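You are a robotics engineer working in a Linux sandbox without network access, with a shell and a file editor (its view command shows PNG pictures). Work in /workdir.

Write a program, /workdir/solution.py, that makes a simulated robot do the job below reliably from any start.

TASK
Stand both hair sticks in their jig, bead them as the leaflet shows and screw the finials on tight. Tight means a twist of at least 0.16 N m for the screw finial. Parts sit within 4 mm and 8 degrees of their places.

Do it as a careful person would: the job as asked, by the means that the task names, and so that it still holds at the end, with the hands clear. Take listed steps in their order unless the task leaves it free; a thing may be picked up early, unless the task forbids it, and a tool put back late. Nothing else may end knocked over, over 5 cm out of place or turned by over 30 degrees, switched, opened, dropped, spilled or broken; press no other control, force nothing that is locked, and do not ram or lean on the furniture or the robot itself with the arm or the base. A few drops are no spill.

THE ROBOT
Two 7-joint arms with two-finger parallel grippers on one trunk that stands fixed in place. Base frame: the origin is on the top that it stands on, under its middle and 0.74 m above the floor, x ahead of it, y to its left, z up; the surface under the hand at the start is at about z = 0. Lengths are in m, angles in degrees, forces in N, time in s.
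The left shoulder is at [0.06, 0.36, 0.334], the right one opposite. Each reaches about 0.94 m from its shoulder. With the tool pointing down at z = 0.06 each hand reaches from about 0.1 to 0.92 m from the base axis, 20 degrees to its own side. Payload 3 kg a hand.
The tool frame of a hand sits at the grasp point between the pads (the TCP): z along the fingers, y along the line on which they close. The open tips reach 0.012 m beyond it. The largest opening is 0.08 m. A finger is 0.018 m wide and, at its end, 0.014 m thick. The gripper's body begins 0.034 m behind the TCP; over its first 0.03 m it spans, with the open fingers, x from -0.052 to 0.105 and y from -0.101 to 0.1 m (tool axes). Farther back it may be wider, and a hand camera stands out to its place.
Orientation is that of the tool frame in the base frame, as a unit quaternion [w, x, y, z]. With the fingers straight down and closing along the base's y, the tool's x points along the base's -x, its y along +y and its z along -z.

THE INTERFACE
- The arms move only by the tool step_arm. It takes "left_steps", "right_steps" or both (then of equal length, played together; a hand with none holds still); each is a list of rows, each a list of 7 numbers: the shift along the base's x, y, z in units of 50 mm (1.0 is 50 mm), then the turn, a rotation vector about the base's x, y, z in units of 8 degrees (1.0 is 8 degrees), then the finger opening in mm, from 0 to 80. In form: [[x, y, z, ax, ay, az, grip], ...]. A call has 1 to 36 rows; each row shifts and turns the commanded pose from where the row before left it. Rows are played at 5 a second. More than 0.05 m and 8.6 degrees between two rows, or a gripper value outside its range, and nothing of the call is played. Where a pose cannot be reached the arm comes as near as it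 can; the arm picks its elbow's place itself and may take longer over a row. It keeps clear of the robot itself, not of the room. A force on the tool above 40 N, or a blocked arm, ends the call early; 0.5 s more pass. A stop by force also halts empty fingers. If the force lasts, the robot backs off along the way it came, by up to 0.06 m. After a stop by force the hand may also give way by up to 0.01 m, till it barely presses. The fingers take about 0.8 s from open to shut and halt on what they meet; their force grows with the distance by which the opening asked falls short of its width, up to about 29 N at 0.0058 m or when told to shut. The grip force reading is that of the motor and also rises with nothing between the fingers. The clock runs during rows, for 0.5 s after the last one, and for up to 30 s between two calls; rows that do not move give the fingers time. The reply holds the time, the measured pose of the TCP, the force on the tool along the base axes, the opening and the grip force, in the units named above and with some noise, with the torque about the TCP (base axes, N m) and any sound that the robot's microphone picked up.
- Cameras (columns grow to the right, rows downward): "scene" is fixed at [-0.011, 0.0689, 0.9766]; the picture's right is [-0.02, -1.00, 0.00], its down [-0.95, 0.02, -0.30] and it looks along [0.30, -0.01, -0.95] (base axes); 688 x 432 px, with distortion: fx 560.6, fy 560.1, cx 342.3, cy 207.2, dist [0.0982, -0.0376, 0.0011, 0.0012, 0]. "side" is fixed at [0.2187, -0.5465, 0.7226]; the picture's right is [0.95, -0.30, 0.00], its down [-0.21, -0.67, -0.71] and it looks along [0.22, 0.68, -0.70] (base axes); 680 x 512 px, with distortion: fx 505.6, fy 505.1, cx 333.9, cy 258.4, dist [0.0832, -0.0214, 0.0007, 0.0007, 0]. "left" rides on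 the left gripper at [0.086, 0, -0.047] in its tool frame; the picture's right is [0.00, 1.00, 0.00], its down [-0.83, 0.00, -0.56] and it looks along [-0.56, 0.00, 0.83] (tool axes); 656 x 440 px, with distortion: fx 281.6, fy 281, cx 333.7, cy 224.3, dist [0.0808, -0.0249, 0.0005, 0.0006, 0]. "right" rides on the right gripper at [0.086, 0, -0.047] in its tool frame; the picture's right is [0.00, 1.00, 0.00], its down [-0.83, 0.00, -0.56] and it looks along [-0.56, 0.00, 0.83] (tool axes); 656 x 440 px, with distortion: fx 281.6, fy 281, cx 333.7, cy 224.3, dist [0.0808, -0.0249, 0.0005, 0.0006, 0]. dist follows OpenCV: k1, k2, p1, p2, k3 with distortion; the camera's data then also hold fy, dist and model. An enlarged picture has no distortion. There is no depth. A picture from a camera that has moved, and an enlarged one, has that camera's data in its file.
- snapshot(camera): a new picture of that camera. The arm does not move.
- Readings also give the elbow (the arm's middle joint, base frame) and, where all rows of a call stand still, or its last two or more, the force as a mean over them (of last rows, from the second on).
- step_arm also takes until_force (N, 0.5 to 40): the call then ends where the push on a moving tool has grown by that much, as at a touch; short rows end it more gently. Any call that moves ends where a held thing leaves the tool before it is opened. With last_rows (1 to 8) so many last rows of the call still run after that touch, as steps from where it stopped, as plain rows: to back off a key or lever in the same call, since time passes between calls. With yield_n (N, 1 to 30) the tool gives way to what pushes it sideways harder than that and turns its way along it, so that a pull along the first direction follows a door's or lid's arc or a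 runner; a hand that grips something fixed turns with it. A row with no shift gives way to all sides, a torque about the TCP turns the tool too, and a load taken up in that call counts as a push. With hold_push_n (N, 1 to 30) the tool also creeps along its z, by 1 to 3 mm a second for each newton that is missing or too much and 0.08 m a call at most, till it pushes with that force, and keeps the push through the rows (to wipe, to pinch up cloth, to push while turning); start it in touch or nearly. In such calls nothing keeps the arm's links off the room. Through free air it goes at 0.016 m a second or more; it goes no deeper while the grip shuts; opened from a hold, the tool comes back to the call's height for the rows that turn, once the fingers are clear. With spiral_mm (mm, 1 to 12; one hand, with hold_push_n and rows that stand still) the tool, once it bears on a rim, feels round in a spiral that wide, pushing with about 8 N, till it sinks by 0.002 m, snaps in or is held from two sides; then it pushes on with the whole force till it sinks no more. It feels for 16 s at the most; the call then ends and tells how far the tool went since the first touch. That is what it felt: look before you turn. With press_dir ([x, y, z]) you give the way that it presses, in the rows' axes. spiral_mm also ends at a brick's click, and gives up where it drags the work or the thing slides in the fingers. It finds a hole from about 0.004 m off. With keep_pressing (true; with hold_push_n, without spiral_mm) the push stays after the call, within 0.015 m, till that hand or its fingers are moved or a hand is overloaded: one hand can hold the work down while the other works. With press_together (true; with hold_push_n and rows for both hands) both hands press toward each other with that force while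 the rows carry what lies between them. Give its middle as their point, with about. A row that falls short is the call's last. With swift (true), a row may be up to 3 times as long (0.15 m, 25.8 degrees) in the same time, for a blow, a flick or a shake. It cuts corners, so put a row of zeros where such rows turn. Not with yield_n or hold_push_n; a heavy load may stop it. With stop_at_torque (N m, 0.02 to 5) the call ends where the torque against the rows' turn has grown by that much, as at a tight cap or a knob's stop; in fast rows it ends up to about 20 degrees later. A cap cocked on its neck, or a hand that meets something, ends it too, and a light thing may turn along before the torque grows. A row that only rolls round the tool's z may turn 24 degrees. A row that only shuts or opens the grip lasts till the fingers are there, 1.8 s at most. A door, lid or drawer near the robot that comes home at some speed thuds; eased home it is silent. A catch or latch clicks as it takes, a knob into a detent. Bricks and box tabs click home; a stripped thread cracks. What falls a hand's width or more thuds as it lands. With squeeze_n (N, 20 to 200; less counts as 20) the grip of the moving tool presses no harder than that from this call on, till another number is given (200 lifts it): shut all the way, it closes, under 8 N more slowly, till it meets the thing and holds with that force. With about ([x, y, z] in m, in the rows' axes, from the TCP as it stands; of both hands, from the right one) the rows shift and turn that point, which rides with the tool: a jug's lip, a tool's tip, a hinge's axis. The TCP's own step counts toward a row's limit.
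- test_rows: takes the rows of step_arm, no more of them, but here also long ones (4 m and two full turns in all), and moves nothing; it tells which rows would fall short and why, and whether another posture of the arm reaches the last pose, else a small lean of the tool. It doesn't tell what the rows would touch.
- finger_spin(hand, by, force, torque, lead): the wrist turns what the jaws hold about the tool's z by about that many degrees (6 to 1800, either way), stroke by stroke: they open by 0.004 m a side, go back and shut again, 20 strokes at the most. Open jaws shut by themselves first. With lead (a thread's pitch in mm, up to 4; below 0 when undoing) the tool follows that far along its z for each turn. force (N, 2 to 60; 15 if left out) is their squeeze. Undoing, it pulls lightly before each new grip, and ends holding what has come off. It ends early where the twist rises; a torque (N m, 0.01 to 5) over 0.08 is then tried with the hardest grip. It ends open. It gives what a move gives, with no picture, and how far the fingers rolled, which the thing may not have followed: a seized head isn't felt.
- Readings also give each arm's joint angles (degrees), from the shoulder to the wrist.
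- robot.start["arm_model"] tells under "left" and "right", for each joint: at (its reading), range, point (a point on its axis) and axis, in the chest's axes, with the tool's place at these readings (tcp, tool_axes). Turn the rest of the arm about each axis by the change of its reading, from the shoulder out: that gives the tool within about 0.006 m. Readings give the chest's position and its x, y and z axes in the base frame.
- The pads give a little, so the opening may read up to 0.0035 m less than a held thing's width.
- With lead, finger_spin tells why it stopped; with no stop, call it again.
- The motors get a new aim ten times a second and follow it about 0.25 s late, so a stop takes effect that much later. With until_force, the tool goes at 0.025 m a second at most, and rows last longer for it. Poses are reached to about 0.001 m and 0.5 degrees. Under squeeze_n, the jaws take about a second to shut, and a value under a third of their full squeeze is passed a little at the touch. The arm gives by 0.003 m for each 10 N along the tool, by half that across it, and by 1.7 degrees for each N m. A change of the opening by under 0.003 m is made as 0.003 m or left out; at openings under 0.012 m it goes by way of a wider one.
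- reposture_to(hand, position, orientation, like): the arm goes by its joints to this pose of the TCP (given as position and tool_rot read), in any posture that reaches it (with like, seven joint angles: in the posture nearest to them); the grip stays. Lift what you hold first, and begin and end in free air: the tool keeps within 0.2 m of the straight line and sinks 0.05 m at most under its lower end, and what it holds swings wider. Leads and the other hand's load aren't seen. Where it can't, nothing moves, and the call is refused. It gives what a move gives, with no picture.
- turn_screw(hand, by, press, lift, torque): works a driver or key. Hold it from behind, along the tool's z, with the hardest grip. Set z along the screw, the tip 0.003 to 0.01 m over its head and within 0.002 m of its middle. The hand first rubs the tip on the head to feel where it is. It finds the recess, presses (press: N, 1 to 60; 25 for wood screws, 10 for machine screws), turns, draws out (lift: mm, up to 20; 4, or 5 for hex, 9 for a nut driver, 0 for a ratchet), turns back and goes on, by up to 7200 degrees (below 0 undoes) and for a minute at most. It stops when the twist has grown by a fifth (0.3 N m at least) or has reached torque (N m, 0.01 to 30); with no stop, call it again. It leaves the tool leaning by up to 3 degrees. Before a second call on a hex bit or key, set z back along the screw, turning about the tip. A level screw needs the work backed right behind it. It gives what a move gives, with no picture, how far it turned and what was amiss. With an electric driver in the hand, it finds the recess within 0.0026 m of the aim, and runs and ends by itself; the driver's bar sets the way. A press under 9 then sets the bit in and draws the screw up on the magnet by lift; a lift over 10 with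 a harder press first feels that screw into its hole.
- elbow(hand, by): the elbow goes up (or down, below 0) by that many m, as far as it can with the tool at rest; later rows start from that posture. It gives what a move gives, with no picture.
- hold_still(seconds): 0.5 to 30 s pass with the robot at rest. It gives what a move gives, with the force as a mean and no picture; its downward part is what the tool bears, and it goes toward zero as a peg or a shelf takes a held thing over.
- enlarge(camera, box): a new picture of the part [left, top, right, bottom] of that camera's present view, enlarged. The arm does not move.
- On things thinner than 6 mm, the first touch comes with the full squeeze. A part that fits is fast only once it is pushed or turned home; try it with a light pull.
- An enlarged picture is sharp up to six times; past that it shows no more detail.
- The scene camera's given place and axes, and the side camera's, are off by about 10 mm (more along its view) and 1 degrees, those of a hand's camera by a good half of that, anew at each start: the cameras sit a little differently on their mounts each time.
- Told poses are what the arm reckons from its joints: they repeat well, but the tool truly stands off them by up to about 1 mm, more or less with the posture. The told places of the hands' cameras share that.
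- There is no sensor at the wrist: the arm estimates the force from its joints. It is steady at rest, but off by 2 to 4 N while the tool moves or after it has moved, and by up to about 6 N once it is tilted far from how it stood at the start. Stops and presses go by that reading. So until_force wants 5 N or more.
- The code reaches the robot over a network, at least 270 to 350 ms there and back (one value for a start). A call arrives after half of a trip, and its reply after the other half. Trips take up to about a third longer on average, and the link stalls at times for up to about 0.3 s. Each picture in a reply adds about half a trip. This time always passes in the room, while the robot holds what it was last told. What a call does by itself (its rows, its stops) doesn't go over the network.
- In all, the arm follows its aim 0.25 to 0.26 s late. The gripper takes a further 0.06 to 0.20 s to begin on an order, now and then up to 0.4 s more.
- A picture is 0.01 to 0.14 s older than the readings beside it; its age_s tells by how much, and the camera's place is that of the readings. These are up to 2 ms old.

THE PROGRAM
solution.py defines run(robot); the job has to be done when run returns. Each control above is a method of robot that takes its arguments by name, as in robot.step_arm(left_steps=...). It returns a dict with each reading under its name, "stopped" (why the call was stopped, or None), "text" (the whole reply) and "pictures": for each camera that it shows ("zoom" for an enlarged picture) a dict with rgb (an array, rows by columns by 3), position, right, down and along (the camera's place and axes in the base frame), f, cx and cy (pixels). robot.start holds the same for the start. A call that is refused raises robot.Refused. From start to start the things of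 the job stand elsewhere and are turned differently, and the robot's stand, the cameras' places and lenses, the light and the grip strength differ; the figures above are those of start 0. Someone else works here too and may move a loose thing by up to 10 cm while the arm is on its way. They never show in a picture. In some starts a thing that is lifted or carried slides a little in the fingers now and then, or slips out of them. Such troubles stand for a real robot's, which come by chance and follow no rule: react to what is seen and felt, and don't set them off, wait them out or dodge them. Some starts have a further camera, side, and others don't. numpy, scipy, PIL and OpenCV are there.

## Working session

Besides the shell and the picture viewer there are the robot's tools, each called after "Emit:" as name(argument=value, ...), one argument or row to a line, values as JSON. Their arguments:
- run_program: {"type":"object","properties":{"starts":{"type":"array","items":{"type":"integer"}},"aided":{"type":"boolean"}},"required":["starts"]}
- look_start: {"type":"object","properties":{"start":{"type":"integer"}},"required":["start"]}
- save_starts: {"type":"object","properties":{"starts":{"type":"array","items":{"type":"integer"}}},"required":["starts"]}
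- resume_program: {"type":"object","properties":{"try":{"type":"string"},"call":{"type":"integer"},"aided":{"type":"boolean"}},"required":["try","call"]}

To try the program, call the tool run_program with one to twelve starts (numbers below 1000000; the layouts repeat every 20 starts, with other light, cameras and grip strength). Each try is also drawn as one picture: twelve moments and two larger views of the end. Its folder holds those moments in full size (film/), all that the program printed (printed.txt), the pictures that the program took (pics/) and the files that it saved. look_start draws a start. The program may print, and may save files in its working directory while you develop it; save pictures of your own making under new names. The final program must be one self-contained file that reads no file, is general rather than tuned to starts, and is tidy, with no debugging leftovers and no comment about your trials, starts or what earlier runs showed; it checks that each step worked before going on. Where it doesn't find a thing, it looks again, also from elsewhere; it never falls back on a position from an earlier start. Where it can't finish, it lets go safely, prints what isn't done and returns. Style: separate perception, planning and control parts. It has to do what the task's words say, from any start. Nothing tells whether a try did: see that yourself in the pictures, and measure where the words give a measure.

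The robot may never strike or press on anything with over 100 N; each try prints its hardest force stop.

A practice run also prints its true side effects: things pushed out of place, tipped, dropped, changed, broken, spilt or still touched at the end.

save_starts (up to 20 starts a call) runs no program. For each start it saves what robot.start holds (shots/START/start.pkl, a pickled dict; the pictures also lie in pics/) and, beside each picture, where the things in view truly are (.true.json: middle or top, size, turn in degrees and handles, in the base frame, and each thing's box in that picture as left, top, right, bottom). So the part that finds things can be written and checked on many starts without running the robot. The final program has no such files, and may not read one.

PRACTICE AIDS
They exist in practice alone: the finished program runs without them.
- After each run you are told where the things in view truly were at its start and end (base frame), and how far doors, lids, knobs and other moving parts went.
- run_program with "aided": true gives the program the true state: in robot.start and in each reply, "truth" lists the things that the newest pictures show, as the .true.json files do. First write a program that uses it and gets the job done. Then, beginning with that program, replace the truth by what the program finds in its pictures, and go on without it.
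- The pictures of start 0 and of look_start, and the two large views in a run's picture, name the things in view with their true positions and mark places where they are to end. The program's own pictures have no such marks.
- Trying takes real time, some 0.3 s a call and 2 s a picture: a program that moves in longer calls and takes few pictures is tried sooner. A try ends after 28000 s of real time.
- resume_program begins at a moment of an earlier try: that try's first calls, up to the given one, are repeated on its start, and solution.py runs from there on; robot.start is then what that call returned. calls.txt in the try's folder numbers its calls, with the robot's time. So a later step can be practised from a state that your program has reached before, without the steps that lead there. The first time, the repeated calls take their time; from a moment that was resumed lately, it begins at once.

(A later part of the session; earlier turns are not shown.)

```bash
cd /workdir; ls -la . src exp tmp runs; wc -l src/*.py exp/*.py *.py
```

```text
.:
total 92
drwxr-xr-x  9 agent agent  4096 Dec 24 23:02 .
drwxr-xr-x 22 root  root   4096 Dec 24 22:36 ..
-rw-r--r--  1 agent agent   216 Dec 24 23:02 build.py
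-rw-r--r--  1 agent agent  1220 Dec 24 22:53 dev.py
drwxr-xr-x  2 agent agent  4096 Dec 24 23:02 exp
-rw-r--r--  1 agent agent  3358 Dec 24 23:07 meas.py
-rw-r--r--  1 agent agent   645 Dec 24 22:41 mont.py
drwxr-xr-x  2 agent agent  4096 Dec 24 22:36 pics
drwxr-xr-x  9 agent agent  4096 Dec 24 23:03 runs
drwxr-xr-x 22 agent agent  4096 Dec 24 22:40 shots
-rw-r--r--  1 agent agent 35012 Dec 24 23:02 solution.py
drwxr-xr-x  2 agent agent  4096 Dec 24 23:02 src
drwxr-xr-x  3 agent agent  4096 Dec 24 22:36 start0
drwxr-xr-x  2 agent agent  4096 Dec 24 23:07 tmp

exp:
total 24
drwxr-xr-x 2 agent agent 4096 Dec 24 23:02 .
drwxr-xr-x 9 agent agent 4096 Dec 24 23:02 ..
-rw-r--r-- 1 agent agent 1816 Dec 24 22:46 base.py
-rw-r--r-- 1 agent agent 1809 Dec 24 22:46 e1.py
-rw-r--r-- 1 agent agent 1246 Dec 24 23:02 e2.py
-rw-r--r-- 1 agent agent 1558 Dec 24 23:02 rec.py

runs:
total 36
drwxr-xr-x 9 agent agent 4096 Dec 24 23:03 .
drwxr-xr-x 9 agent agent 4096 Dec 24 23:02 ..
drwxr-xr-x 3 agent agent 4096 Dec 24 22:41 002_start1
drwxr-xr-x 4 agent agent 4096 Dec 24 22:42 003_start0
drwxr-xr-x 4 agent agent 4096 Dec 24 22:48 004_start0
drwxr-xr-x 4 agent agent 4096 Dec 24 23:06 005_start1
drwxr-xr-x 4 agent agent 4096 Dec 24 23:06 005_start2
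drwxr-xr-x 4 agent agent 4096 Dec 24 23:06 005_start3
drwxr-xr-x 4 agent agent 4096 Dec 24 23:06 005_start4

src:
total 56
drwxr-xr-x 2 agent agent 4096 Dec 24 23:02 .
drwxr-xr-x 9 agent agent 4096 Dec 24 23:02 ..
-rw-r--r-- 1 agent agent  376 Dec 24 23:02 a_head.py
-rw-r--r-- 1 agent agent 2846 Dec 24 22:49 b_geometry.py
-rw-r--r-- 1 agent agent  987 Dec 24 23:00 c_kit.py
-rw-r--r-- 1 agent agent 3851 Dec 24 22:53 d_view.py
-rw-r--r-- 1 agent agent 5522 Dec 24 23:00 e_search.py
-rw-r--r-- 1 agent agent 6656 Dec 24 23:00 h_arm.py
-rw-r--r-- 1 agent agent 6127 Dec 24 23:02 i_planner.py
-rw-r--r-- 1 agent agent 5839 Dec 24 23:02 k_control.py

tmp:
total 9232
drwxr-xr-x 2 agent agent    4096 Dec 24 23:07 .
drwxr-xr-x 9 agent agent    4096 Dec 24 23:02 ..
-rw-r--r-- 1 agent agent    2968 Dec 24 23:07 cal.pkl
-rw-r--r-- 1 agent agent     309 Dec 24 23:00 corr0r.pkl
-rw-r--r-- 1 agent agent    1708 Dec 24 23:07 j.py
-rw-r--r-- 1 agent agent     746 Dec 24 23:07 j2.py
-rw-r--r-- 1 agent agent    2582 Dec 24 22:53 jigs.pkl
-rw-r--r-- 1 agent agent    1082 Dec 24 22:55 jigxy.pkl
-rw-r--r-- 1 agent agent  992820 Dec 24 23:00 m.png
-rw-r--r-- 1 agent agent 2529681 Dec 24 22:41 m0.png
-rw-r--r-- 1 agent agent 2585905 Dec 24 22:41 m1.png
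-rw-r--r-- 1 agent agent 3299498 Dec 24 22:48 m2.png
-rw-r--r-- 1 agent agent    1074 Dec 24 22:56 r.py
   13 src/a_head.py
   98 src/b_geometry.py
   21 src/c_kit.py
   87 src/d_view.py
  114 src/e_search.py
  124 src/h_arm.py
  113 src/i_planner.py
  135 src/k_control.py
   30 exp/base.py
   37 exp/e1.py
   23 exp/e2.py
   36 exp/rec.py
    4 build.py
   24 dev.py
   62 meas.py
   12 mont.py
  768 solution.py
 1701 total
```

```bash
cd /workdir; cat src/a_head.py src/b_geometry.py src/c_kit.py src/d_view.py
```

```text
"""Stand two hair sticks in their jig, bead them as the leaflet shows and screw the finials on."""
import itertools
from dataclasses import dataclass
from functools import cached_property

import cv2
import numpy as np
from scipy.spatial.distance import cdist
from scipy.spatial.transform import Rotation

SIDES = ("left", "right")
OTHER = {"left": "right", "right": "left"}


# ======================================================================================
# Geometry
# ======================================================================================

EX, EY, UP = np.eye(3)
MM = 0.001


def unit(v):
    v = np.asarray(v, float)
    return v / np.linalg.norm(v, axis=-1, keepdims=True)


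def turn(axis, degrees):
    return Rotation.from_rotvec(unit(axis) * np.radians(degrees)).as_matrix()


def rotvec(rot):
    return Rotation.from_matrix(rot).as_rotvec()


def angle_between(a, b):
    return float(np.degrees(np.arccos(np.clip(unit(a) @ unit(b), -1, 1))))


def turn_onto(a, b):
    """The smallest rotation that takes direction a to direction b."""
    axis = np.cross(unit(a), unit(b))
    return turn(axis, angle_between(a, b)) if np.linalg.norm(axis) > 1e-9 else np.eye(3)


def wrap(degrees, period=360.0):
    return (degrees + period / 2) % period - period / 2


class Pose:
    """A rigid transform; `a @ b` chains two poses, `a(points)` moves points."""

    def __init__(self, p=(0, 0, 0), rot=None):
        self.p = np.array(p, float)
        self.rot = np.eye(3) if rot is None else np.array(rot, float)

    @staticmethod
    def flat(x, y, yaw, z=0.0):
        return Pose((x, y, z), turn(UP, yaw))

    @staticmethod
    def small(twist):
        """From a shift in mm and a rotation vector in degrees."""
        twist = np.asarray(twist, float)
        return Pose(twist[:3] * MM, Rotation.from_rotvec(np.radians(twist[3:])).as_matrix())

    def __matmul__(self, other):
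        return Pose(self.p + self.rot @ other.p, self.rot @ other.rot)

    def __call__(self, points):
        return np.asarray(points, float) @ self.rot.T + self.p

    def inverse(self):
        return Pose(-self.rot.T @ self.p, self.rot.T)

    def shifted(self, step):
        return Pose(self.p + step, self.rot)

    def turned(self, rot, about=None):
        about = self.p if about is None else about
        return Pose(about + rot @ (self.p - about), rot @ self.rot)

    def toward(self, other, share):
        spin = Rotation.from_rotvec(share * rotvec(other.rot @ self.rot.T)).as_matrix()
        return Pose(self.p + share * (other.p - self.p), spin @ self.rot)

    def gap(self, other):
        """Distance in m and angle in degrees to another pose."""
        return (float(np.linalg.norm(other.p - self.p)),
                float(np.degrees(np.linalg.norm(rotvec(other.rot @ self.rot.T)))))

    @property
    def x(self):
        return self.rot[:, 0]

    @property
    def y(self):
        return self.rot[:, 1]

    @property
    def z(self):
        return self.rot[:, 2]

    @property
    def yaw(self):
        return float(np.degrees(np.arctan2(self.rot[1, 0], self.rot[0, 0])))


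def orthonormal(columns):
    u, _, vt = np.linalg.svd(np.array(columns, float).T)
    return u @ vt


# ======================================================================================
# The kit: sizes of its parts and the order that the leaflet gives
# ======================================================================================

# Jig frame: x along the block, z up from the table.
JIG_LENGTH, JIG_WIDTH, JIG_HEIGHT = 150 * MM, 56 * MM, 66 * MM
SLOT_PITCH, SLOT_LENGTH, SLOT_WIDTH = 80 * MM, 9 * MM, 6 * MM

# Bead board frame: y along its longer side.
BOARD_WIDTH, BOARD_LENGTH, BOARD_HEIGHT = 150 * MM, 190 * MM, 12 * MM
PEG_HEIGHT = 20 * MM
PEGS = np.array([(x, y, 0) for x in (-50, 0, 50) for y in (-72, -24, 24, 72)]) * MM + UP * PEG_HEIGHT

# Stick rest frame: x along the sticks, toward their rods.
REST_LENGTH, REST_WIDTH, REST_HEIGHT = 150 * MM, 100 * MM, 8 * MM
RAIL_HEIGHT = 22 * MM

# Leaflet frame: origin in the middle of its front foot line, x to the reader's right.
LEAFLET_WIDTH, LEAFLET_DEPTH, LEAFLET_HEIGHT, LEAFLET_LEAN = 0.42, 0.195, 0.265, 30.0


# ======================================================================================
# Perception: pictures and the fitting of outlines to them
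# ======================================================================================

WOOD_CHROMA = np.float32([0.25, -0.40])


class View:
    """A picture with its lens and the pose of its camera (x right, y down, z along)."""

    def __init__(self, picture, correction=None):
        self.rgb = np.asarray(picture["rgb"])
        self.height, self.width = self.rgb.shape[:2]
        self.told = Pose(picture["position"],
                         orthonormal([picture["right"], picture["down"], picture["along"]]))
        self.pose = self.told if correction is None else self.told @ correction
        self.f = np.array([picture["f"], picture.get("fy", picture["f"])], float)
        self.centre = np.array([picture["cx"], picture["cy"]], float)
        self.dist = np.array(picture.get("dist", np.zeros(5)), float)
        self.smooth = cv2.GaussianBlur(self.rgb.astype(np.float32), (0, 0), 0.8)

    @cached_property
    def logs(self):
        """Log colours, balanced on the grey of the table."""
        logs = np.log(self.smooth + 8)
        tint = (logs - logs[..., 1:2])[::4, ::4].reshape(-1, 3)
        grey = tint[abs(tint).max(1) < 0.18]
        return logs - (np.median(grey, 0) if len(grey) > 0.05 * len(tint) else 0)

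    @cached_property
    def light(self):
        return np.ascontiguousarray(self.logs[..., 1])

    @cached_property
    def chroma(self):
        """Log red over green and log blue over green."""
        return np.ascontiguousarray(self.logs[..., ::2] - self.logs[..., 1:2])

    @cached_property
    def warm(self):
        red, blue = self.chroma.transpose(2, 0, 1)
        return np.clip((red - blue - 0.18) / 0.2, 0, 1)

    @cached_property
    def unlike_wood(self):
        return np.clip(np.linalg.norm(self.chroma - WOOD_CHROMA, axis=-1) / 0.5, 0, 1)

    def project(self, points, pose=None):
        local = (pose or self.pose).inverse()(points)
        depth = np.maximum(local[..., 2], 1e-4)
        x, y = local[..., 0] / depth, local[..., 1] / depth
        k1, k2, p1, p2, k3 = self.dist
        r2 = np.minimum(x * x + y * y, 2.5)
        radial = 1 + r2 * (k1 + r2 * (k2 + r2 * k3))
        bent = np.stack([x * radial + 2 * p1 * x * y + p2 * (r2 + 2 * x * x),
                         y * radial + p1 * (r2 + 2 * y * y) + 2 * p2 * x * y], -1)
        return bent * self.f + self.centre

    def rays(self, pixels):
        pixels = np.asarray(pixels, float)
        plain = ((pixels - self.centre) / self.f).reshape(-1, 1, 2)
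        plain = cv2.undistortPoints(plain, np.eye(3), self.dist).reshape(pixels.shape)
        return unit(np.concatenate([plain, np.ones(plain.shape[:-1] + (1,))], -1) @ self.pose.rot.T)

    def at_height(self, pixels, z):
        rays = self.rays(pixels)
        return self.pose.p + rays * ((z - self.pose.p[2]) / rays[..., 2:])

    def inside(self, pixels, margin=0):
        return ((pixels[..., 0] >= margin) & (pixels[..., 0] <= self.width - 1 - margin)
                & (pixels[..., 1] >= margin) & (pixels[..., 1] <= self.height - 1 - margin))

    def scale(self, point):
        """Pixels per metre at a point."""
        return self.f[0] / max(float((np.asarray(point) - self.pose.p) @ self.pose.z), 1e-3)


def sample(image, pixels):
    """Bilinear values of an image at an array of pixel positions."""
    flat = np.asarray(pixels, np.float32).reshape(-1, 2)
    pad = -len(flat) % 1024
    grid = np.concatenate([flat, np.zeros((pad, 2), np.float32)]).reshape(-1, 1024, 2)
    values = cv2.remap(image, grid, None, cv2.INTER_LINEAR, borderMode=cv2.BORDER_REPLICATE)
    values = values.reshape((-1,) + image.shape[2:])[:len(flat)]
    return values.reshape(pixels.shape[:-1] + image.shape[2:])
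```

```bash
cd /workdir; cat src/e_search.py src/h_arm.py
```

```text
# ======================================================================================
# Perception: searching a picture for the jig, the bead board, the stick rest and the leaflet
# ======================================================================================

def area_points(length, width, z, step=14 * MM):
    xs = np.linspace(-length / 2, length / 2, int(length / step) + 1)
    ys = np.linspace(-width / 2, width / 2, int(width / step) + 1)
    return np.array([(x, y, z) for x in xs for y in ys])


def border_points(length, width, z, step=14 * MM):
    points = area_points(length, width, z, step)
    return points[(abs(points[:, 0]) > length / 2 - 1e-6) | (abs(points[:, 1]) > width / 2 - 1e-6)]


class Probe:
    """Reads a view's colour cues at the points of a thing, for many flat poses at once."""

    def __init__(self, view, poses):
        self.view = view
        self.poses = poses

    def read(self, image, points):
        x, y, yaw = self.poses.T[:, :, None]
        c, s = np.cos(np.radians(yaw)), np.sin(np.radians(yaw))
        px, py, pz = np.asarray(points).T
        world = np.stack([x + c * px - s * py, y + s * px + c * py, 0 * x + pz], -1)
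        pixels = self.view.project(world)
        return sample(image, pixels) * self.view.inside(pixels)

    def warm(self, points):
        return self.read(self.view.warm, points)

    def darker(self, points, *neighbours):
        """0 to 1 for each point: how much darker it is than all its neighbours."""
        around = np.min([self.read(self.view.light, beside) for beside in neighbours], 0)
        here = self.read(self.view.light, points)
        return np.clip((around - here) / 0.4, 0, 1) * (here > 0)

    def plate(self, length, width, height):
        """-1 to 1: wood inside the outline of a block and none round it."""
        inner = np.concatenate([area_points(length - 8 * MM, width - 8 * MM, height),
                                border_points(length - 8 * MM, width - 8 * MM, height)])
        outer = border_points(length + 12 * MM, width + 12 * MM, 0.0)
        round_it = np.minimum(self.warm(outer), self.warm(outer + UP * height))
        return self.warm(inner).mean(-1) - round_it.mean(-1)


def jig_score(probe):
    slots = np.array([(side * SLOT_PITCH / 2, 0, JIG_HEIGHT) for side in (-1, 1)])
    dark = probe.darker(slots, *(slots + 11 * MM * way for way in (EX, -EX, EY, -EY)))
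    return 0.7 * probe.plate(JIG_LENGTH, JIG_WIDTH, JIG_HEIGHT) + 0.3 * dark.mean(-1)


def board_score(probe):
    beads = np.sort(probe.read(probe.view.unlike_wood, PEGS + 7 * MM * UP), -1)[:, -3:]
    return 0.85 * probe.plate(BOARD_WIDTH, BOARD_LENGTH, BOARD_HEIGHT) + 0.15 * beads.mean(-1)


def rest_score(probe):
    blades = np.array([(x, y, 26) for x in range(-66, 30, 12) for y in (-25, 25)]) * MM
    dark = probe.darker(blades, blades + 12 * MM * EY, blades - 12 * MM * EY)
    return 0.7 * probe.plate(REST_LENGTH, REST_WIDTH, REST_HEIGHT) + 0.3 * dark.mean(-1)


def on_leaflet(marks):
    """Points of the leaflet's frame from places on its sheet (mm right of the middle, mm up)."""
    across, up = np.array(marks, float).T * MM
    lean = np.radians(LEAFLET_LEAN)
    return np.stack([across, up * np.sin(lean), 6 * MM + up * np.cos(lean)], -1)


def leaflet_score(probe):
    drawings = on_leaflet([(140, 65), (157, 65), (175, 65), (-133, 128), (-56, 125), (24, 125), (-83, 34)])
    blank = on_leaflet([(157, 35), (157, 95), (80, 15), (80, 120), (-55, 70), (-110, 70), (0, 70)])
    foot = [(x, 0) for x in range(-190, 191, 38)]
    edge = probe.darker(on_leaflet(np.add(foot, (0, -9))), on_leaflet(np.add(foot, (0, 12))))
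    return 0.7 * (probe.warm(drawings).mean(-1) - probe.warm(blank).mean(-1)) + 0.3 * edge.mean(-1)


# For each thing: its score, a wood-coloured point of it, and the turns to try first.
SEARCHES = {"jig": (jig_score, UP * JIG_HEIGHT, range(0, 180, 12)),
            "board": (board_score, UP * BOARD_HEIGHT, range(0, 180, 12)),
            "rest": (rest_score, UP * REST_HEIGHT, range(0, 180, 12)),
            "leaflet": (leaflet_score, on_leaflet([(157, 65)])[0], range(-126, -53, 2))}


def search(view, name, near=None, radius=0.15):
    """Where a view may show the named thing: (score, pose) pairs, the best first."""
    score, anchor, yaws = SEARCHES[name]
    spots = area_points(0.7, 2.0, anchor[2], 10 * MM) + 0.35 * EX
    pixels = view.project(spots)
    spots = spots[view.inside(pixels) & (sample(view.warm, pixels) > 0.5)]
    poses = np.concatenate([np.c_[(spots - turn(UP, yaw) @ anchor)[:, :2], np.full(len(spots), yaw)]
                            for yaw in yaws])
    if near is not None:
        poses = poses[np.linalg.norm(poses[:, :2] - near[:2], axis=1) < radius]
    if not len(poses):
        return []
    scores = np.concatenate([score(Probe(view, part)) for part in np.array_split(poses, len(poses) // 4000 + 1)])
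    steps = np.array(list(itertools.product(range(-2, 3), repeat=3)), float)
    found = []
    for _ in range(5):
        seed = poses[np.argmax(scores)]
        scores[np.linalg.norm(poses[:, :2] - seed[:2], axis=1) < 0.03] = -1
        best = np.array([seed, seed + (0, 0, 180)])
        for size in (4.0, 2.0, 1.0):
            tried = (best[:, None] + steps * (size * MM, size * MM, size)).reshape(-1, 3)
            values = score(Probe(view, tried))
            best = tried[np.argsort(-values)[:4]]
        found.append((float(values.max()), Pose.flat(*best[0])))
    return sorted(found, key=lambda pair: -pair[0])


# ======================================================================================
# Planning: the arms' kinematics and the room they may use
# ======================================================================================

# Balls (x, y, z, radius in the tool frame) that cover the wrist, the palm and the camera.
HAND_BALLS = np.array([(0, 0, -0.22, 0.056), (0, 0, -0.17, 0.052), (0, 0, -0.125, 0.05)]
                      + [(0, y, -0.066, 0.034) for y in np.linspace(-0.075, 0.075, 7)]
                      + [(0.055, 0, -0.085, 0.016), (0.09, 0, -0.055, 0.024)])
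NO_LOAD = np.zeros((0, 4))


class ArmModel:
    """Kinematics of one arm, for many joint vectors (degrees) at once."""

    def __init__(self, model, chest):
        self.home = np.array(model["at"], float)
        self.low, self.high = np.array(model["range"], float).T
        self.points = chest(model["point"])
        self.axes = unit(np.array(model["axis"], float) @ chest.rot.T)
        self.home_tool = chest @ Pose(model["tcp"], orthonormal(model["tool_axes"]))
        self.cross = np.array([np.cross(np.eye(3), axis) for axis in self.axes])

    def links(self, joints):
        """Rotation and shift of each of the seven links, from the model's own posture."""
        angles = np.radians(np.atleast_2d(joints) - self.home)[:, :, None, None]
        spins = np.eye(3) + np.sin(angles) * self.cross + (1 - np.cos(angles)) * (self.cross @ self.cross)
        offsets = self.points - np.einsum("nkij,kj->nki", spins, self.points)
        rots, shifts = [spins[:, 0]], [offsets[:, 0]]
        for k in range(1, 7):
            shifts.append(shifts[-1] + np.einsum("nij,nj->ni", rots[-1], offsets[:, k]))
            rots.append(rots[-1] @ spins[:, k])
        return np.stack(rots, 1), np.stack(shifts, 1)

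    def tools(self, joints):
        rots, shifts = self.links(joints)
        return shifts[:, 6] + rots[:, 6] @ self.home_tool.p, rots[:, 6] @ self.home_tool.rot

    def tool(self, joints):
        place, rot = self.tools(joints)
        return Pose(place[0], rot[0])

    def margin(self, joints):
        """Degrees left to the nearest joint limit."""
        return np.minimum(joints - self.low, self.high - joints).min(-1)

    def solve(self, place, rot, seeds, rounds=40, keep=1.0):
        """Joints near each seed that put the tool at a pose, and which of them get there."""
        joints = np.array(np.atleast_2d(seeds), float)
        low, high = self.low + keep, self.high - keep
        for _ in range(rounds):
            rots, shifts = self.links(joints)
            now = shifts[:, 6] + rots[:, 6] @ self.home_tool.p
            spin = Rotation.from_matrix(rot @ (rots[:, 6] @ self.home_tool.rot).transpose(0, 2, 1))
            error = np.concatenate([place - now, 0.3 * spin.as_rotvec()], 1)
            miss = np.linalg.norm(error, axis=1)
            if miss.max() < 1e-4:
                break
            axes = np.einsum("nkij,kj->nki", rots, self.axes)
            arms = now[:, None] - shifts - np.einsum("nkij,kj->nki", rots, self.points)
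            jacobian = np.concatenate([np.cross(axes, arms), 0.3 * axes], 2)
            for _ in range(2):
                gram = jacobian.transpose(0, 2, 1) @ jacobian + (1e-5 + 0.02 * miss)[:, None, None] * np.eye(6)
                step = (jacobian @ np.linalg.solve(gram, error[:, :, None]))[:, :, 0]
                stuck = ((joints <= low) & (step < 0)) | ((joints >= high) & (step > 0))
                jacobian = jacobian * ~stuck[:, :, None]
            step = np.degrees(step)
            step *= np.minimum(1, 30 / (abs(step).max(1, keepdims=True) + 1e-9))
            joints = np.clip(joints + step, low, high)
        return joints, miss < 5e-4

    def postures(self, pose, count=120):
        """A spread of the joint vectors that reach a pose."""
        shares = np.random.default_rng(0).uniform(0.1, 0.9, (count, 7))
        joints, reached = self.solve(pose.p, pose.rot, self.low + shares * (self.high - self.low))
        return joints[reached]

    @cached_property
    def body(self):
        """Balls that cover the arm: the link, centre and radius of each."""
        shoulder, elbow, wrist = self.points[[1, 3, 4]]
        upper = shoulder + 0.316 * unit(self.points[2] - shoulder)
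        lower = elbow + (wrist - elbow) - self.axes[4] * ((wrist - elbow) @ self.axes[4])
        balls = [(0, shoulder - UP * drop, radius) for drop, radius in ((0.28, 0.1), (0.19, 0.075), (0.1, 0.075))]
        balls += [(1, shoulder + side * self.axes[1], 0.068) for side in (-0.065, 0, 0.065)]
        balls += [(2, shoulder + share * (upper - shoulder), 0.07) for share in (0.3, 0.55, 0.8)]
        balls += [(2, elbow + side * self.axes[3], 0.065) for side in (-0.055, 0, 0.055)]
        balls += [(4, lower + share * (wrist - lower), 0.068) for share in (0.2, 0.4, 0.6, 0.8)]
        balls += [(4, wrist + side * self.axes[5], 0.058) for side in (-0.065, 0, 0.065)]
        balls += [(6, self.home_tool(ball[:3]), ball[3]) for ball in HAND_BALLS]
        return tuple(np.array(column) for column in zip(*balls))

    def balls(self, joints, load=NO_LOAD):
        """Centres and radii of the arm's balls and of those that ride in the tool's frame."""
        link, centre, radius = self.body
        link = np.r_[link, np.full(len(load), 6)]
        centre = np.r_[centre, self.home_tool(load[:, :3])]
        rots, shifts = self.links(joints)
        return np.einsum("nkij,kj->nki", rots[:, link], centre) + shifts[:, link], np.r_[radius, load[:, 3]], link


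class Room:
    """What the arms keep clear of: convex solids, each given by its faces."""

    def __init__(self):
        self.solids = {}
        self.put_box("table", Pose(), (-2, -2, -1), (2, 2, 0))
        self.put_box("mast foot", Pose(), (-0.1, -0.06, 0), (0.075, 0.06, 0.12))
        self.put_box("mast", Pose(), (-0.17, -0.05, 0), (0.0, 0.05, 1.0))

    def put_box(self, name, pose, low, high):
        normals = np.r_[pose.rot.T, -pose.rot.T]
        self.solids[name] = normals, normals @ pose.p + np.r_[high, -np.array(low, float)]

    def put_easel(self, name, pose, width):
        """A card that leans back from its front foot line, which runs along the pose's x."""
        self.put_box(name, pose, (-width / 2, 0, 0), (width / 2, LEAFLET_DEPTH, LEAFLET_HEIGHT))
        normals, offsets = self.solids[name]
        face = pose.rot @ turn(EX, -LEAFLET_LEAN) @ -EY
        self.solids[name] = np.r_[normals, [face]], np.r_[offsets, face @ pose.p]

    def distance(self, points):
        return np.min([(points @ normals.T - offsets).max(-1) for normals, offsets in self.solids.values()], 0)
```

```bash
cd /workdir; cat src/i_planner.py src/k_control.py; cat exp/rec.py exp/e2.py; cat build.py dev.py meas.py
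```

```text
def tool_pose(place, heading, tilt):
    """A tool that points down, leaning by `tilt` so that its fingers point toward `heading`.

    Its camera is on the side opposite the heading: below the palm at a positive tilt and above
    it at a negative one. The fingers close level and across the heading.
    """
    return Pose(place, turn(UP, heading) @ turn(EY, -tilt) @ np.diag([-1.0, 1.0, -1.0]))


def finger_balls(opening):
    reach = opening * MM / 2
    return np.array([(0, side * (reach + out), z, 0.013) for side in (-1, 1)
                     for out, z in ((0.007, 0.002), (0.012, -0.02))])


@dataclass
class Choice:
    """One way to do a stretch of work: the arm, its posture at the first pose, and the cost."""
    cost: float
    side: str
    index: int
    joints: np.ndarray


class Planner:
    """Picks postures and joint paths that keep off the room, the other arm and the joint limits."""

    RESTING = np.array([0.0, -40.0, 0.0, 115.0, 0.0, 105.0, 0.0])

    def __init__(self, start):
        chest = Pose(start["chest position"], orthonormal(start["chest axes"]))
        self.arms = {side: ArmModel(start["arm_model"][side], chest) for side in SIDES}
        self.room = Room()
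        self.random = np.random.default_rng(0)

    def clearance(self, side, joints, other_joints, load=NO_LOAD):
        centres, radii, link = self.arms[side].balls(joints, load)
        moving, root, tip = link >= 2, link <= 1, link >= 4
        tip[np.flatnonzero(tip)[:3]] = False
        gaps = (self.room.distance(centres[:, moving]) - radii[moving]).min(1)
        own = np.linalg.norm(centres[:, tip, None] - centres[:, None, root], axis=-1)
        gaps = np.minimum(gaps, (own - radii[tip, None] - radii[root]).min((1, 2)))
        others, other_radii, _ = self.arms[OTHER[side]].balls(other_joints, finger_balls(80))
        apart = cdist(centres[:, moving].reshape(-1, 3), others[0]).reshape(len(centres), -1, len(other_radii))
        return np.minimum(gaps, (apart - radii[moving, None] - other_radii).min((1, 2)) - 0.02)

    def strain(self, side, joints, other_joints):
        """What speaks against each posture: nearness to limits, to full stretch and to things."""
        arm = self.arms[side]
        margins = np.minimum(joints - arm.low, arm.high - joints)
        margins[:, 3] = np.minimum(margins[:, 3], joints[:, 3] - 30)
        gaps = self.clearance(side, joints, other_joints)
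        strain = (np.clip(1 - margins / 28, 0, None) ** 2).sum(1) * 2 + np.clip(1 - gaps / 0.04, 0, None) ** 2
        return np.where((margins.min(1) < 2) | (gaps < 0.002), np.inf, strain)

    def choose(self, side, options, joints, other_joints, extra=None, seeds=16):
        """The best of several equally long lists of poses, or None if the arm can follow none."""
        arm = self.arms[side]
        places = np.array([[pose.p for pose in option] for option in options])
        rots = np.array([[pose.rot for pose in option] for option in options])
        extra = np.zeros(len(options)) if extra is None else np.asarray(extra, float)
        index = np.repeat(np.arange(len(options)), seeds)
        tried = self.random.normal(self.RESTING, (60, 35, 55, 25, 55, 35, 90), (len(index), 7))
        tried[::seeds] = joints
        best = None
        for _ in range(2):
            first, good = arm.solve(places[index, 0], rots[index, 0], np.clip(tried, arm.low, arm.high), keep=4)
            index, first = index[good], first[good]
            if not len(index):
                break
            later, strain = first, self.strain(side, first, other_joints)
            for k in range(1, places.shape[1]):
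                later, good = arm.solve(places[index, k], rots[index, k], later, rounds=12, keep=2.5)
                strain = np.maximum(strain, np.where(good, self.strain(side, later, other_joints), np.inf))
            travel = abs(first - joints) @ (1, 1, 1, 1, 1, 1, 0.4) / 900
            unusual = abs(first[:, 2]) / 300 + abs(first[:, 4]) / 900
            costs = strain + travel + unusual + extra[index]
            order = np.argsort(costs)[:8]
            if np.isfinite(costs[order[0]]) and (best is None or costs[order[0]] < best.cost):
                best = Choice(float(costs[order[0]]), side, int(index[order[0]]), first[order[0]])
            index = np.repeat(index[order], 16)
            tried = np.repeat(first[order], 16, 0) + self.random.normal(0, 14, (len(index), 7))
        return best

    def path(self, side, start, goal, other_joints, load):
        """Postures to pass on straight joint moves from start to goal, or None."""
        arm = self.arms[side]
        ends = self.clearance(side, np.array([start, goal]), other_joints, load)

        def free(a, b, need_a, need_b):
            share = np.linspace(0, 1, int(abs(b - a).max() / 3) + 2)
            run = abs(b - a).max() * MM / 3
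            need = np.minimum(0.025, np.minimum(need_a + share * run, need_b + (1 - share) * run))
            return np.all(self.clearance(side, a + share[:, None] * (b - a), other_joints, load) >= need)

        first, last = ends - 3 * MM
        if free(start, goal, first, last):
            return [goal]
        for spread, count in ((12, 1), (25, 1), (20, 2), (40, 2), (55, 2)):
            shares = np.arange(1, count + 1)[:, None] / (count + 1)
            vias = start + shares * (goal - start) + self.random.normal(0, spread, (300, count, 7))
            vias += self.random.uniform(0, 0.8, (300, 1, 1)) * (self.RESTING - vias) * (0, 1, 1, 1, 1, 1, 0)
            vias = np.clip(vias, arm.low + 4, arm.high - 4)
            gaps = self.clearance(side, vias.reshape(-1, 7), other_joints, load).reshape(-1, count).min(1)
            routes = [np.r_[[start], via, [goal]] for via in vias[gaps > 0.03]]
            routes.sort(key=lambda route: np.linalg.norm(np.diff(route, axis=0), axis=1).sum())
            needs = [first] + [1.0] * count + [last]
            for route in routes[:60]:
                if all(free(route[k], route[k + 1], needs[k], needs[k + 1]) for k in range(count + 1)):
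                    return list(route[1:])
        return None


# ======================================================================================
# Control: one hand's moves, grip and camera
# ======================================================================================

class Trouble(Exception):
    """A step that did not work."""


class Hand:
    """Moves one arm and takes its pictures. All hands share one dict of the newest readings."""

    def __init__(self, robot, side, readings, planner):
        self.robot, self.side, self.readings, self.planner = robot, side, readings, planner
        self.arm = planner.arms[side]
        self.grip = 80.0
        self.load = NO_LOAD
        self.aim = self.pose
        self.last_view = View(robot.start["pictures"][side])
        self.told_mount = self.pose.inverse() @ self.last_view.told
        self.mount = self.told_mount
        self.calibrated = False

    @property
    def pose(self):
        w, x, y, z = self.readings[self.side + "_tool_rot"]
        return Pose(self.readings[self.side + "_position"], Rotation.from_quat([x, y, z, w]).as_matrix())

    @property
    def joints(self):
        return np.array(self.readings[self.side + "_joint angles"], float)

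    @property
    def other_joints(self):
        return np.array(self.readings[OTHER[self.side] + "_joint angles"], float)

    @property
    def opening(self):
        return self.readings[self.side + "_grip_width"] / MM

    @property
    def force(self):
        return np.array(self.readings[self.side + "_wrist_force"], float)

    def call(self, method, **arguments):
        try:
            reply = getattr(self.robot, method)(**arguments)
        except self.robot.Refused as refusal:
            raise Trouble(f"{method} was refused: {refusal}") from None
        self.readings.update(reply)
        return reply

    def play(self, rows, **options):
        return self.call("step_arm", **{self.side + "_steps": rows}, **options)

    def row(self, shift=(0, 0, 0), spin=(0, 0, 0)):
        return [*(float(v) / 0.05 for v in shift), *(float(np.degrees(v)) / 8 for v in spin), float(self.grip)]

    def glide(self, target, stride=0.03, rest=1, **options):
        """Move along a straight line. Returns why the move stopped early, or None."""
        distance, angle = self.aim.gap(target)
        count = int(max(1, np.ceil(distance / stride), np.ceil(angle / 7)))
        rows = [self.row((target.p - self.aim.p) / count, rotvec(target.rot @ self.aim.rot.T) / count)] * count
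        rows += [self.row()] * rest
        for first in range(0, len(rows), 36):
            stopped = self.play(rows[first:first + 36], **options)["stopped"]
            if stopped:
                self.aim = self.pose
                return stopped
        self.aim = target
        distance, angle = self.pose.gap(target)
        if distance > 6 * MM or angle > 3:
            self.aim = self.pose
            return "it fell short"
        return None

    def reach(self, target, **options):
        stopped = self.glide(target, **options)
        if stopped:
            raise Trouble(f"the {self.side} hand did not get there: {stopped}")

    def set_grip(self, opening, **options):
        self.grip = opening
        return self.play([self.row()] * 3, **options)

    def travel(self, joints, target=None):
        """Go through free air to a posture, in joint moves short enough to be foreseen."""
        load = np.r_[finger_balls(self.opening), self.load]
        route = self.planner.path(self.side, self.joints, joints, self.other_joints, load)
        if route is None:
            raise Trouble(f"the {self.side} arm has no free way")
        hops, last = [], self.joints
        for via in route:
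            count = int(np.ceil((abs(via - last) / (50, 40, 50, 50, 70, 70, 130)).max() + 1e-9))
            hops += [last + (via - last) * k / count for k in range(1, count + 1)]
            last = via
        for hop in hops:
            pose = target if target is not None and hop is hops[-1] else self.arm.tool(hop)
            x, y, z, w = Rotation.from_matrix(pose.rot).as_quat().tolist()
            reply = self.call("reposture_to", hand=self.side, position=pose.p.tolist(),
                              orientation=[w, x, y, z], like=hop.tolist())
            self.aim = pose
            if reply["stopped"] or self.pose.gap(pose)[0] > 0.01:
                self.aim = self.pose
                raise Trouble(f"the {self.side} arm was stopped on its way: {reply['stopped']}")

    def choose(self, options, extra=None):
        return self.planner.choose(self.side, options, self.joints, self.other_joints, extra)

    def go(self, options, extra=None):
        """Travel to the first pose of the best option, and return that option's index."""
        choice = self.choose(options, extra)
        if choice is None:
            raise Trouble(f"the {self.side} arm cannot reach there")
        self.travel(choice.joints, options[choice.index][0])
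        return choice.index

    def view_of(self, picture):
        view = View(picture, self.told_mount.inverse() @ self.mount)
        view.tool = view.told @ self.told_mount.inverse()
        return view

    def look(self):
        return self.view_of(self.robot.snapshot(camera=self.side)["pictures"][self.side])

    def zoom(self, points):
        """An enlarged picture that holds the given points."""
        lens = self.last_view
        pixels = lens.project(points, self.pose @ self.mount)
        size = np.array([lens.width, lens.height], float)
        half = size * np.clip((np.ptp(pixels, axis=0) / size).max(), 1 / 6, 1) / 2
        middle = np.clip((pixels.min(0) + pixels.max(0)) / 2, half, size - half)
        box = [int(round(v)) for v in (*(middle - half), *(middle + half))]
        return self.view_of(self.robot.enlarge(camera=self.side, box=box)["pictures"]["zoom"])
import pickle as _pk, time as _time
class Rec:
    """dev: records every call"""
    def __init__(s,r):
        s._r=r; s.start=r.start; s.Refused=r.Refused; s.log=[('start',{},r.start,'')]; s.tag=''
    def __getattr__(s,n):
        f=getattr(s._r,n)
        def g(**kw):
            out=f(**kw); s.log.append((n,kw,out,s.tag)); return out
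        return g
    def save(s): _pk.dump(s.log,open('log.pkl','wb'))
def furnish(room,jig,leaflet):
    x,y=jig.p[:2]
    room.put_box("left wall",Pose(),(-2,y+0.54,0),(2,3,2))
    room.put_box("back wall",Pose(),(x+0.44,-3,0),(3,3,2))
    room.put_box("jig",jig,(-.077,-.03,0),(.077,.03,.068))
    room.put_box("clutter",Pose(),(-2,-2,0),(2,y-0.4,0.06))
    room.put_easel("other leaflet",Pose.flat(x+0.17,y-0.9,-90),0.9)
    room.put_easel("leaflet",leaflet,LEAFLET_WIDTH+0.02)
def setup(robot):
    readings=dict(robot.start); pl=Planner(robot.start)
    H={s:Hand(robot,s,readings,pl) for s in SIDES}
    views=[View(p) for p in robot.start['pictures'].values()]
    F={n:max((f for v in views for f in search(v,n)),key=lambda f:f[0])[1] for n in SEARCHES}
    furnish(pl.room,F['jig'],F['leaflet'])
    pl.room.put_box("board",F['board'],(-.075,-.095,0),(.075,.095,.042))
    for h in H.values():
        h.reach(h.aim.shifted(UP*(0.42-h.aim.p[2])))
    for h in H.values(): h.travel(pl.RESTING)
    return H,F,pl
def camera_poses(h,point,dist,headings,tilt):
    out=[]
    for a in headings:
        t=tool_pose((0,0,0),a,tilt); c=t@h.mount
        out.append([t.shifted(point-dist*c.z-c.p)])
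    return out
def run(robot):
    robot=Rec(robot)
    try:
        H,F,pl=setup(robot)
        jig=F['jig']
        for h in H.values():
            if h.side=='right' and jig.p[1]>0.3: continue
            for a,tilt,dist in [(0,0,.2),(60,0,.2),(120,0,.2),(180,0,.2),(240,0,.2),(300,0,.2),(90,-25,.16),(270,-25,.16),(180,20,.2),(0,-30,.3)]:
                t=_time.time()
                try: h.go(camera_poses(h,jig(UP*.066),dist,[a],tilt))
                except Trouble as e: print(a,e); continue
                print(h.side,a,h.joints,h.readings['time'],round(_time.time()-t,1),np.round(h.pose.gap(h.aim),4))
                h.call('hold_still',seconds=0.5)
                robot.tag=h.side+' jig'; h.zoom(jig(border_points(.2,.1,.066))); robot.tag=''
                if a in(0,180) and tilt==0:
                  for g in ((80,50,24) if a==180 else (80,)):
                    h.set_grip(g); h.call('hold_still',seconds=0.5)
                    for sd in(-1,1):
                        robot.tag=f'{h.side} finger {g} {sd}'
                        h.zoom(h.pose(np.array([(x,sd*(g/2+y),z) for x in(-12,12) for y in(-6,24) for z in(-16,18)])*MM)); robot.tag=''
                  h.set_grip(80)
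            h.travel(pl.RESTING)
    finally: robot.save()
import sys,glob
parts=[open(f).read() for f in sorted(glob.glob('/workdir/src/*.py'))]
parts+=['\n\n'+open(f'/workdir/exp/{n}.py').read() for n in sys.argv[1:]]
open('/workdir/solution.py','w').write(''.join(parts))
import glob, os, pickle, cv2, numpy as np
_ns=globals()
for f in sorted(glob.glob('/workdir/src/*.py')):
    exec(compile(open(f).read(),f,'exec'),_ns)
from mont import montage
def bgr(rgb): return cv2.cvtColor(np.ascontiguousarray(rgb),cv2.COLOR_RGB2BGR)
def load_start(s): return pickle.load(open(f'/workdir/shots/{s}/start.pkl','rb'))
np.set_printoptions(precision=4,suppress=True,linewidth=160)
import json
def truth(s):
    T={}
    for f in glob.glob(f'/workdir/shots/{s}/pics/*.true.json'):
        for t in json.load(open(f))['things']: T[(t['name'],tuple(t['centre']))]=t
    return list(T.values())
def true_layout(s):
    T=truth(s); out={}
    st=[t for t in T if t['name']=='hair stick']
    yaw=st[0]['yaw']-90; c=np.mean([t['centre'] for t in st],0)
    out['rest']=Pose.flat(c[0],c[1],yaw)@Pose((-0.0165,0,0))
    f=[t for t in T if t['name']=='screw finial']; b=[t for t in T if t['name']=='barrel bead']
    yaw=b[0]['yaw']; P=[t['centre'] for t in T if t['name']=='round bead']
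    c=np.mean(P,0)+turn(UP,yaw)@np.array([0.0125,0,0]); out['board']=Pose.flat(c[0],c[1],yaw)
    l=[t for t in T if t['name']=='leaflet'][0]; out['leaflet']=Pose.flat(l['centre'][0],l['centre'][1],l['yaw'])
    return out
from dev import *
def edges(view,px,nrm,reach,step=0.5,sigma=None):
    t=np.arange(-reach-1,reach+1.01,step)
    tan=np.stack([-nrm[:,1],nrm[:,0]],-1)
    prof=sum(sample(view.smooth,px[:,None]+t[None,:,None]*nrm[:,None]+s*tan[:,None]) for s in(-1.5,0,1.5))/3
    g=np.linalg.norm(prof[:,2:]-prof[:,:-2],axis=-1)/(2*step); t=t[1:-1]
    w=g*np.exp(-0.5*(t/(sigma or reach))**2)
    pk=np.zeros_like(g,bool); pk[:,1:-1]=(g[:,1:-1]>=g[:,2:])&(g[:,1:-1]>g[:,:-2])
    k=np.clip(np.argmax(w*pk,1),1,len(t)-2); i=np.arange(len(px))
    a,b,c=g[i,k-1],g[i,k],g[i,k+1]
    off=t[k]+step*np.clip(0.5*(a-c)/np.minimum(a-2*b+c,-1e-6),-1,1)
    return off,b*pk[i,k]
def seg(a,b,n,trim=0.1):
    a,b=np.array(a,float),np.array(b,float); s=np.linspace(trim,1-trim,n)[:,None]
    return a+s*(b-a),np.tile(unit(b-a),(n,1))
def cat(L): return np.concatenate([l[0] for l in L]),np.concatenate([l[1] for l in L])
def fit(views,model,x,reaches,prior=None,minstr=2.0,verbose=True):
    """model(x,i)->(points,tangents,camera pose)"""
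    x=np.array(x,float); x0=x.copy()
    for reach in reaches:
        obs=[]
        for i,v in enumerate(views):
            P,T,cp=model(x,i); px=v.project(P,cp); d=unit(v.project(P+1e-4*T,cp)-px); n=np.stack([d[:,1],-d[:,0]],-1)
            off,s=edges(v,px,n,reach); ok=(s>minstr)&v.inside(px,3)
            obs.append((px+off[:,None]*n,n,ok))
        def res(x):
            out=[]
            for i,v in enumerate(views):
                P,T,cp=model(x,i); e,n,ok=obs[i]
                out.append((((v.project(P,cp)-e)*n).sum(1))[ok])
            return np.concatenate(out)
        for it in range(3):
            r=res(x); J=np.stack([(res(x+1e-3*e)-r)/1e-3 for e in np.eye(len(x))],1)
            c=max(0.3,reach/5); w=1/(1+(r/c)**2)
            A=J.T@(J*w[:,None]); b=-J.T@(w*r)
            Pm=np.diag(1/np.array(prior,float)**2) if prior is not None else 1e-6*np.eye(len(x))
            x=x+np.linalg.solve(A+Pm,b-Pm@(x-x0))
    r=res(x)
    if verbose: print('n',len(r),'med',np.median(abs(r)),'rms',np.sqrt(np.mean(np.minimum(r**2,4))))
    return x
def draw(v,P,cp=None,col=(0,255,0),up=1):
    im=cv2.resize(bgr(v.rgb),None,fx=up,fy=up,interpolation=cv2.INTER_CUBIC)
    for u in (v.project(P,cp)+0.5)*up-0.5:
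        if np.all(abs(u)<1e4): cv2.circle(im,tuple(np.round(u*16).astype(int)),12,col,-1,cv2.LINE_AA,4)
    return im
def q2R(q): return Rotation.from_quat([q[1],q[2],q[3],q[0]]).as_matrix()
def load_log(run):
    """yields (tag, method, kwargs, reply, readings-before, View|None)"""
    L=pickle.load(open(f'/workdir/runs/{run}/log.pkl','rb')); st={}; out=[]
    for n,kw,r,tag in L:
        pics=r.get('pictures') or {}
        if n not in('snapshot','enlarge','test_rows'): st=dict(st); st.update({k:v for k,v in r.items() if k!='pictures'})
        pic=None
        if n in('snapshot','enlarge'): pic=list(pics.values())[0]
        out.append(dict(tag=tag,n=n,kw=kw,r=r,st=st,pic=pic))
    return out
def tool_of(st,side): return Pose(st[side+'_position'],q2R(st[side+'_tool_rot']))
def twist(P): return np.r_[P.p*1000,np.degrees(rotvec(P.rot))]
NOM=Pose((0.086,0,-0.048),orthonormal([(0,1,0),(-0.8269,0,-0.5624),(-0.5624,0,0.8269)]))
def rect(cx,a,b,z,n,m):
    c=[(cx-a/2,-b/2,z),(cx+a/2,-b/2,z),(cx+a/2,b/2,z),(cx-a/2,b/2,z)]
    return [seg(c[k],c[(k+1)%4],(n,m)[k%2],0.2 if n<6 else 0.05) for k in range(4)]
```

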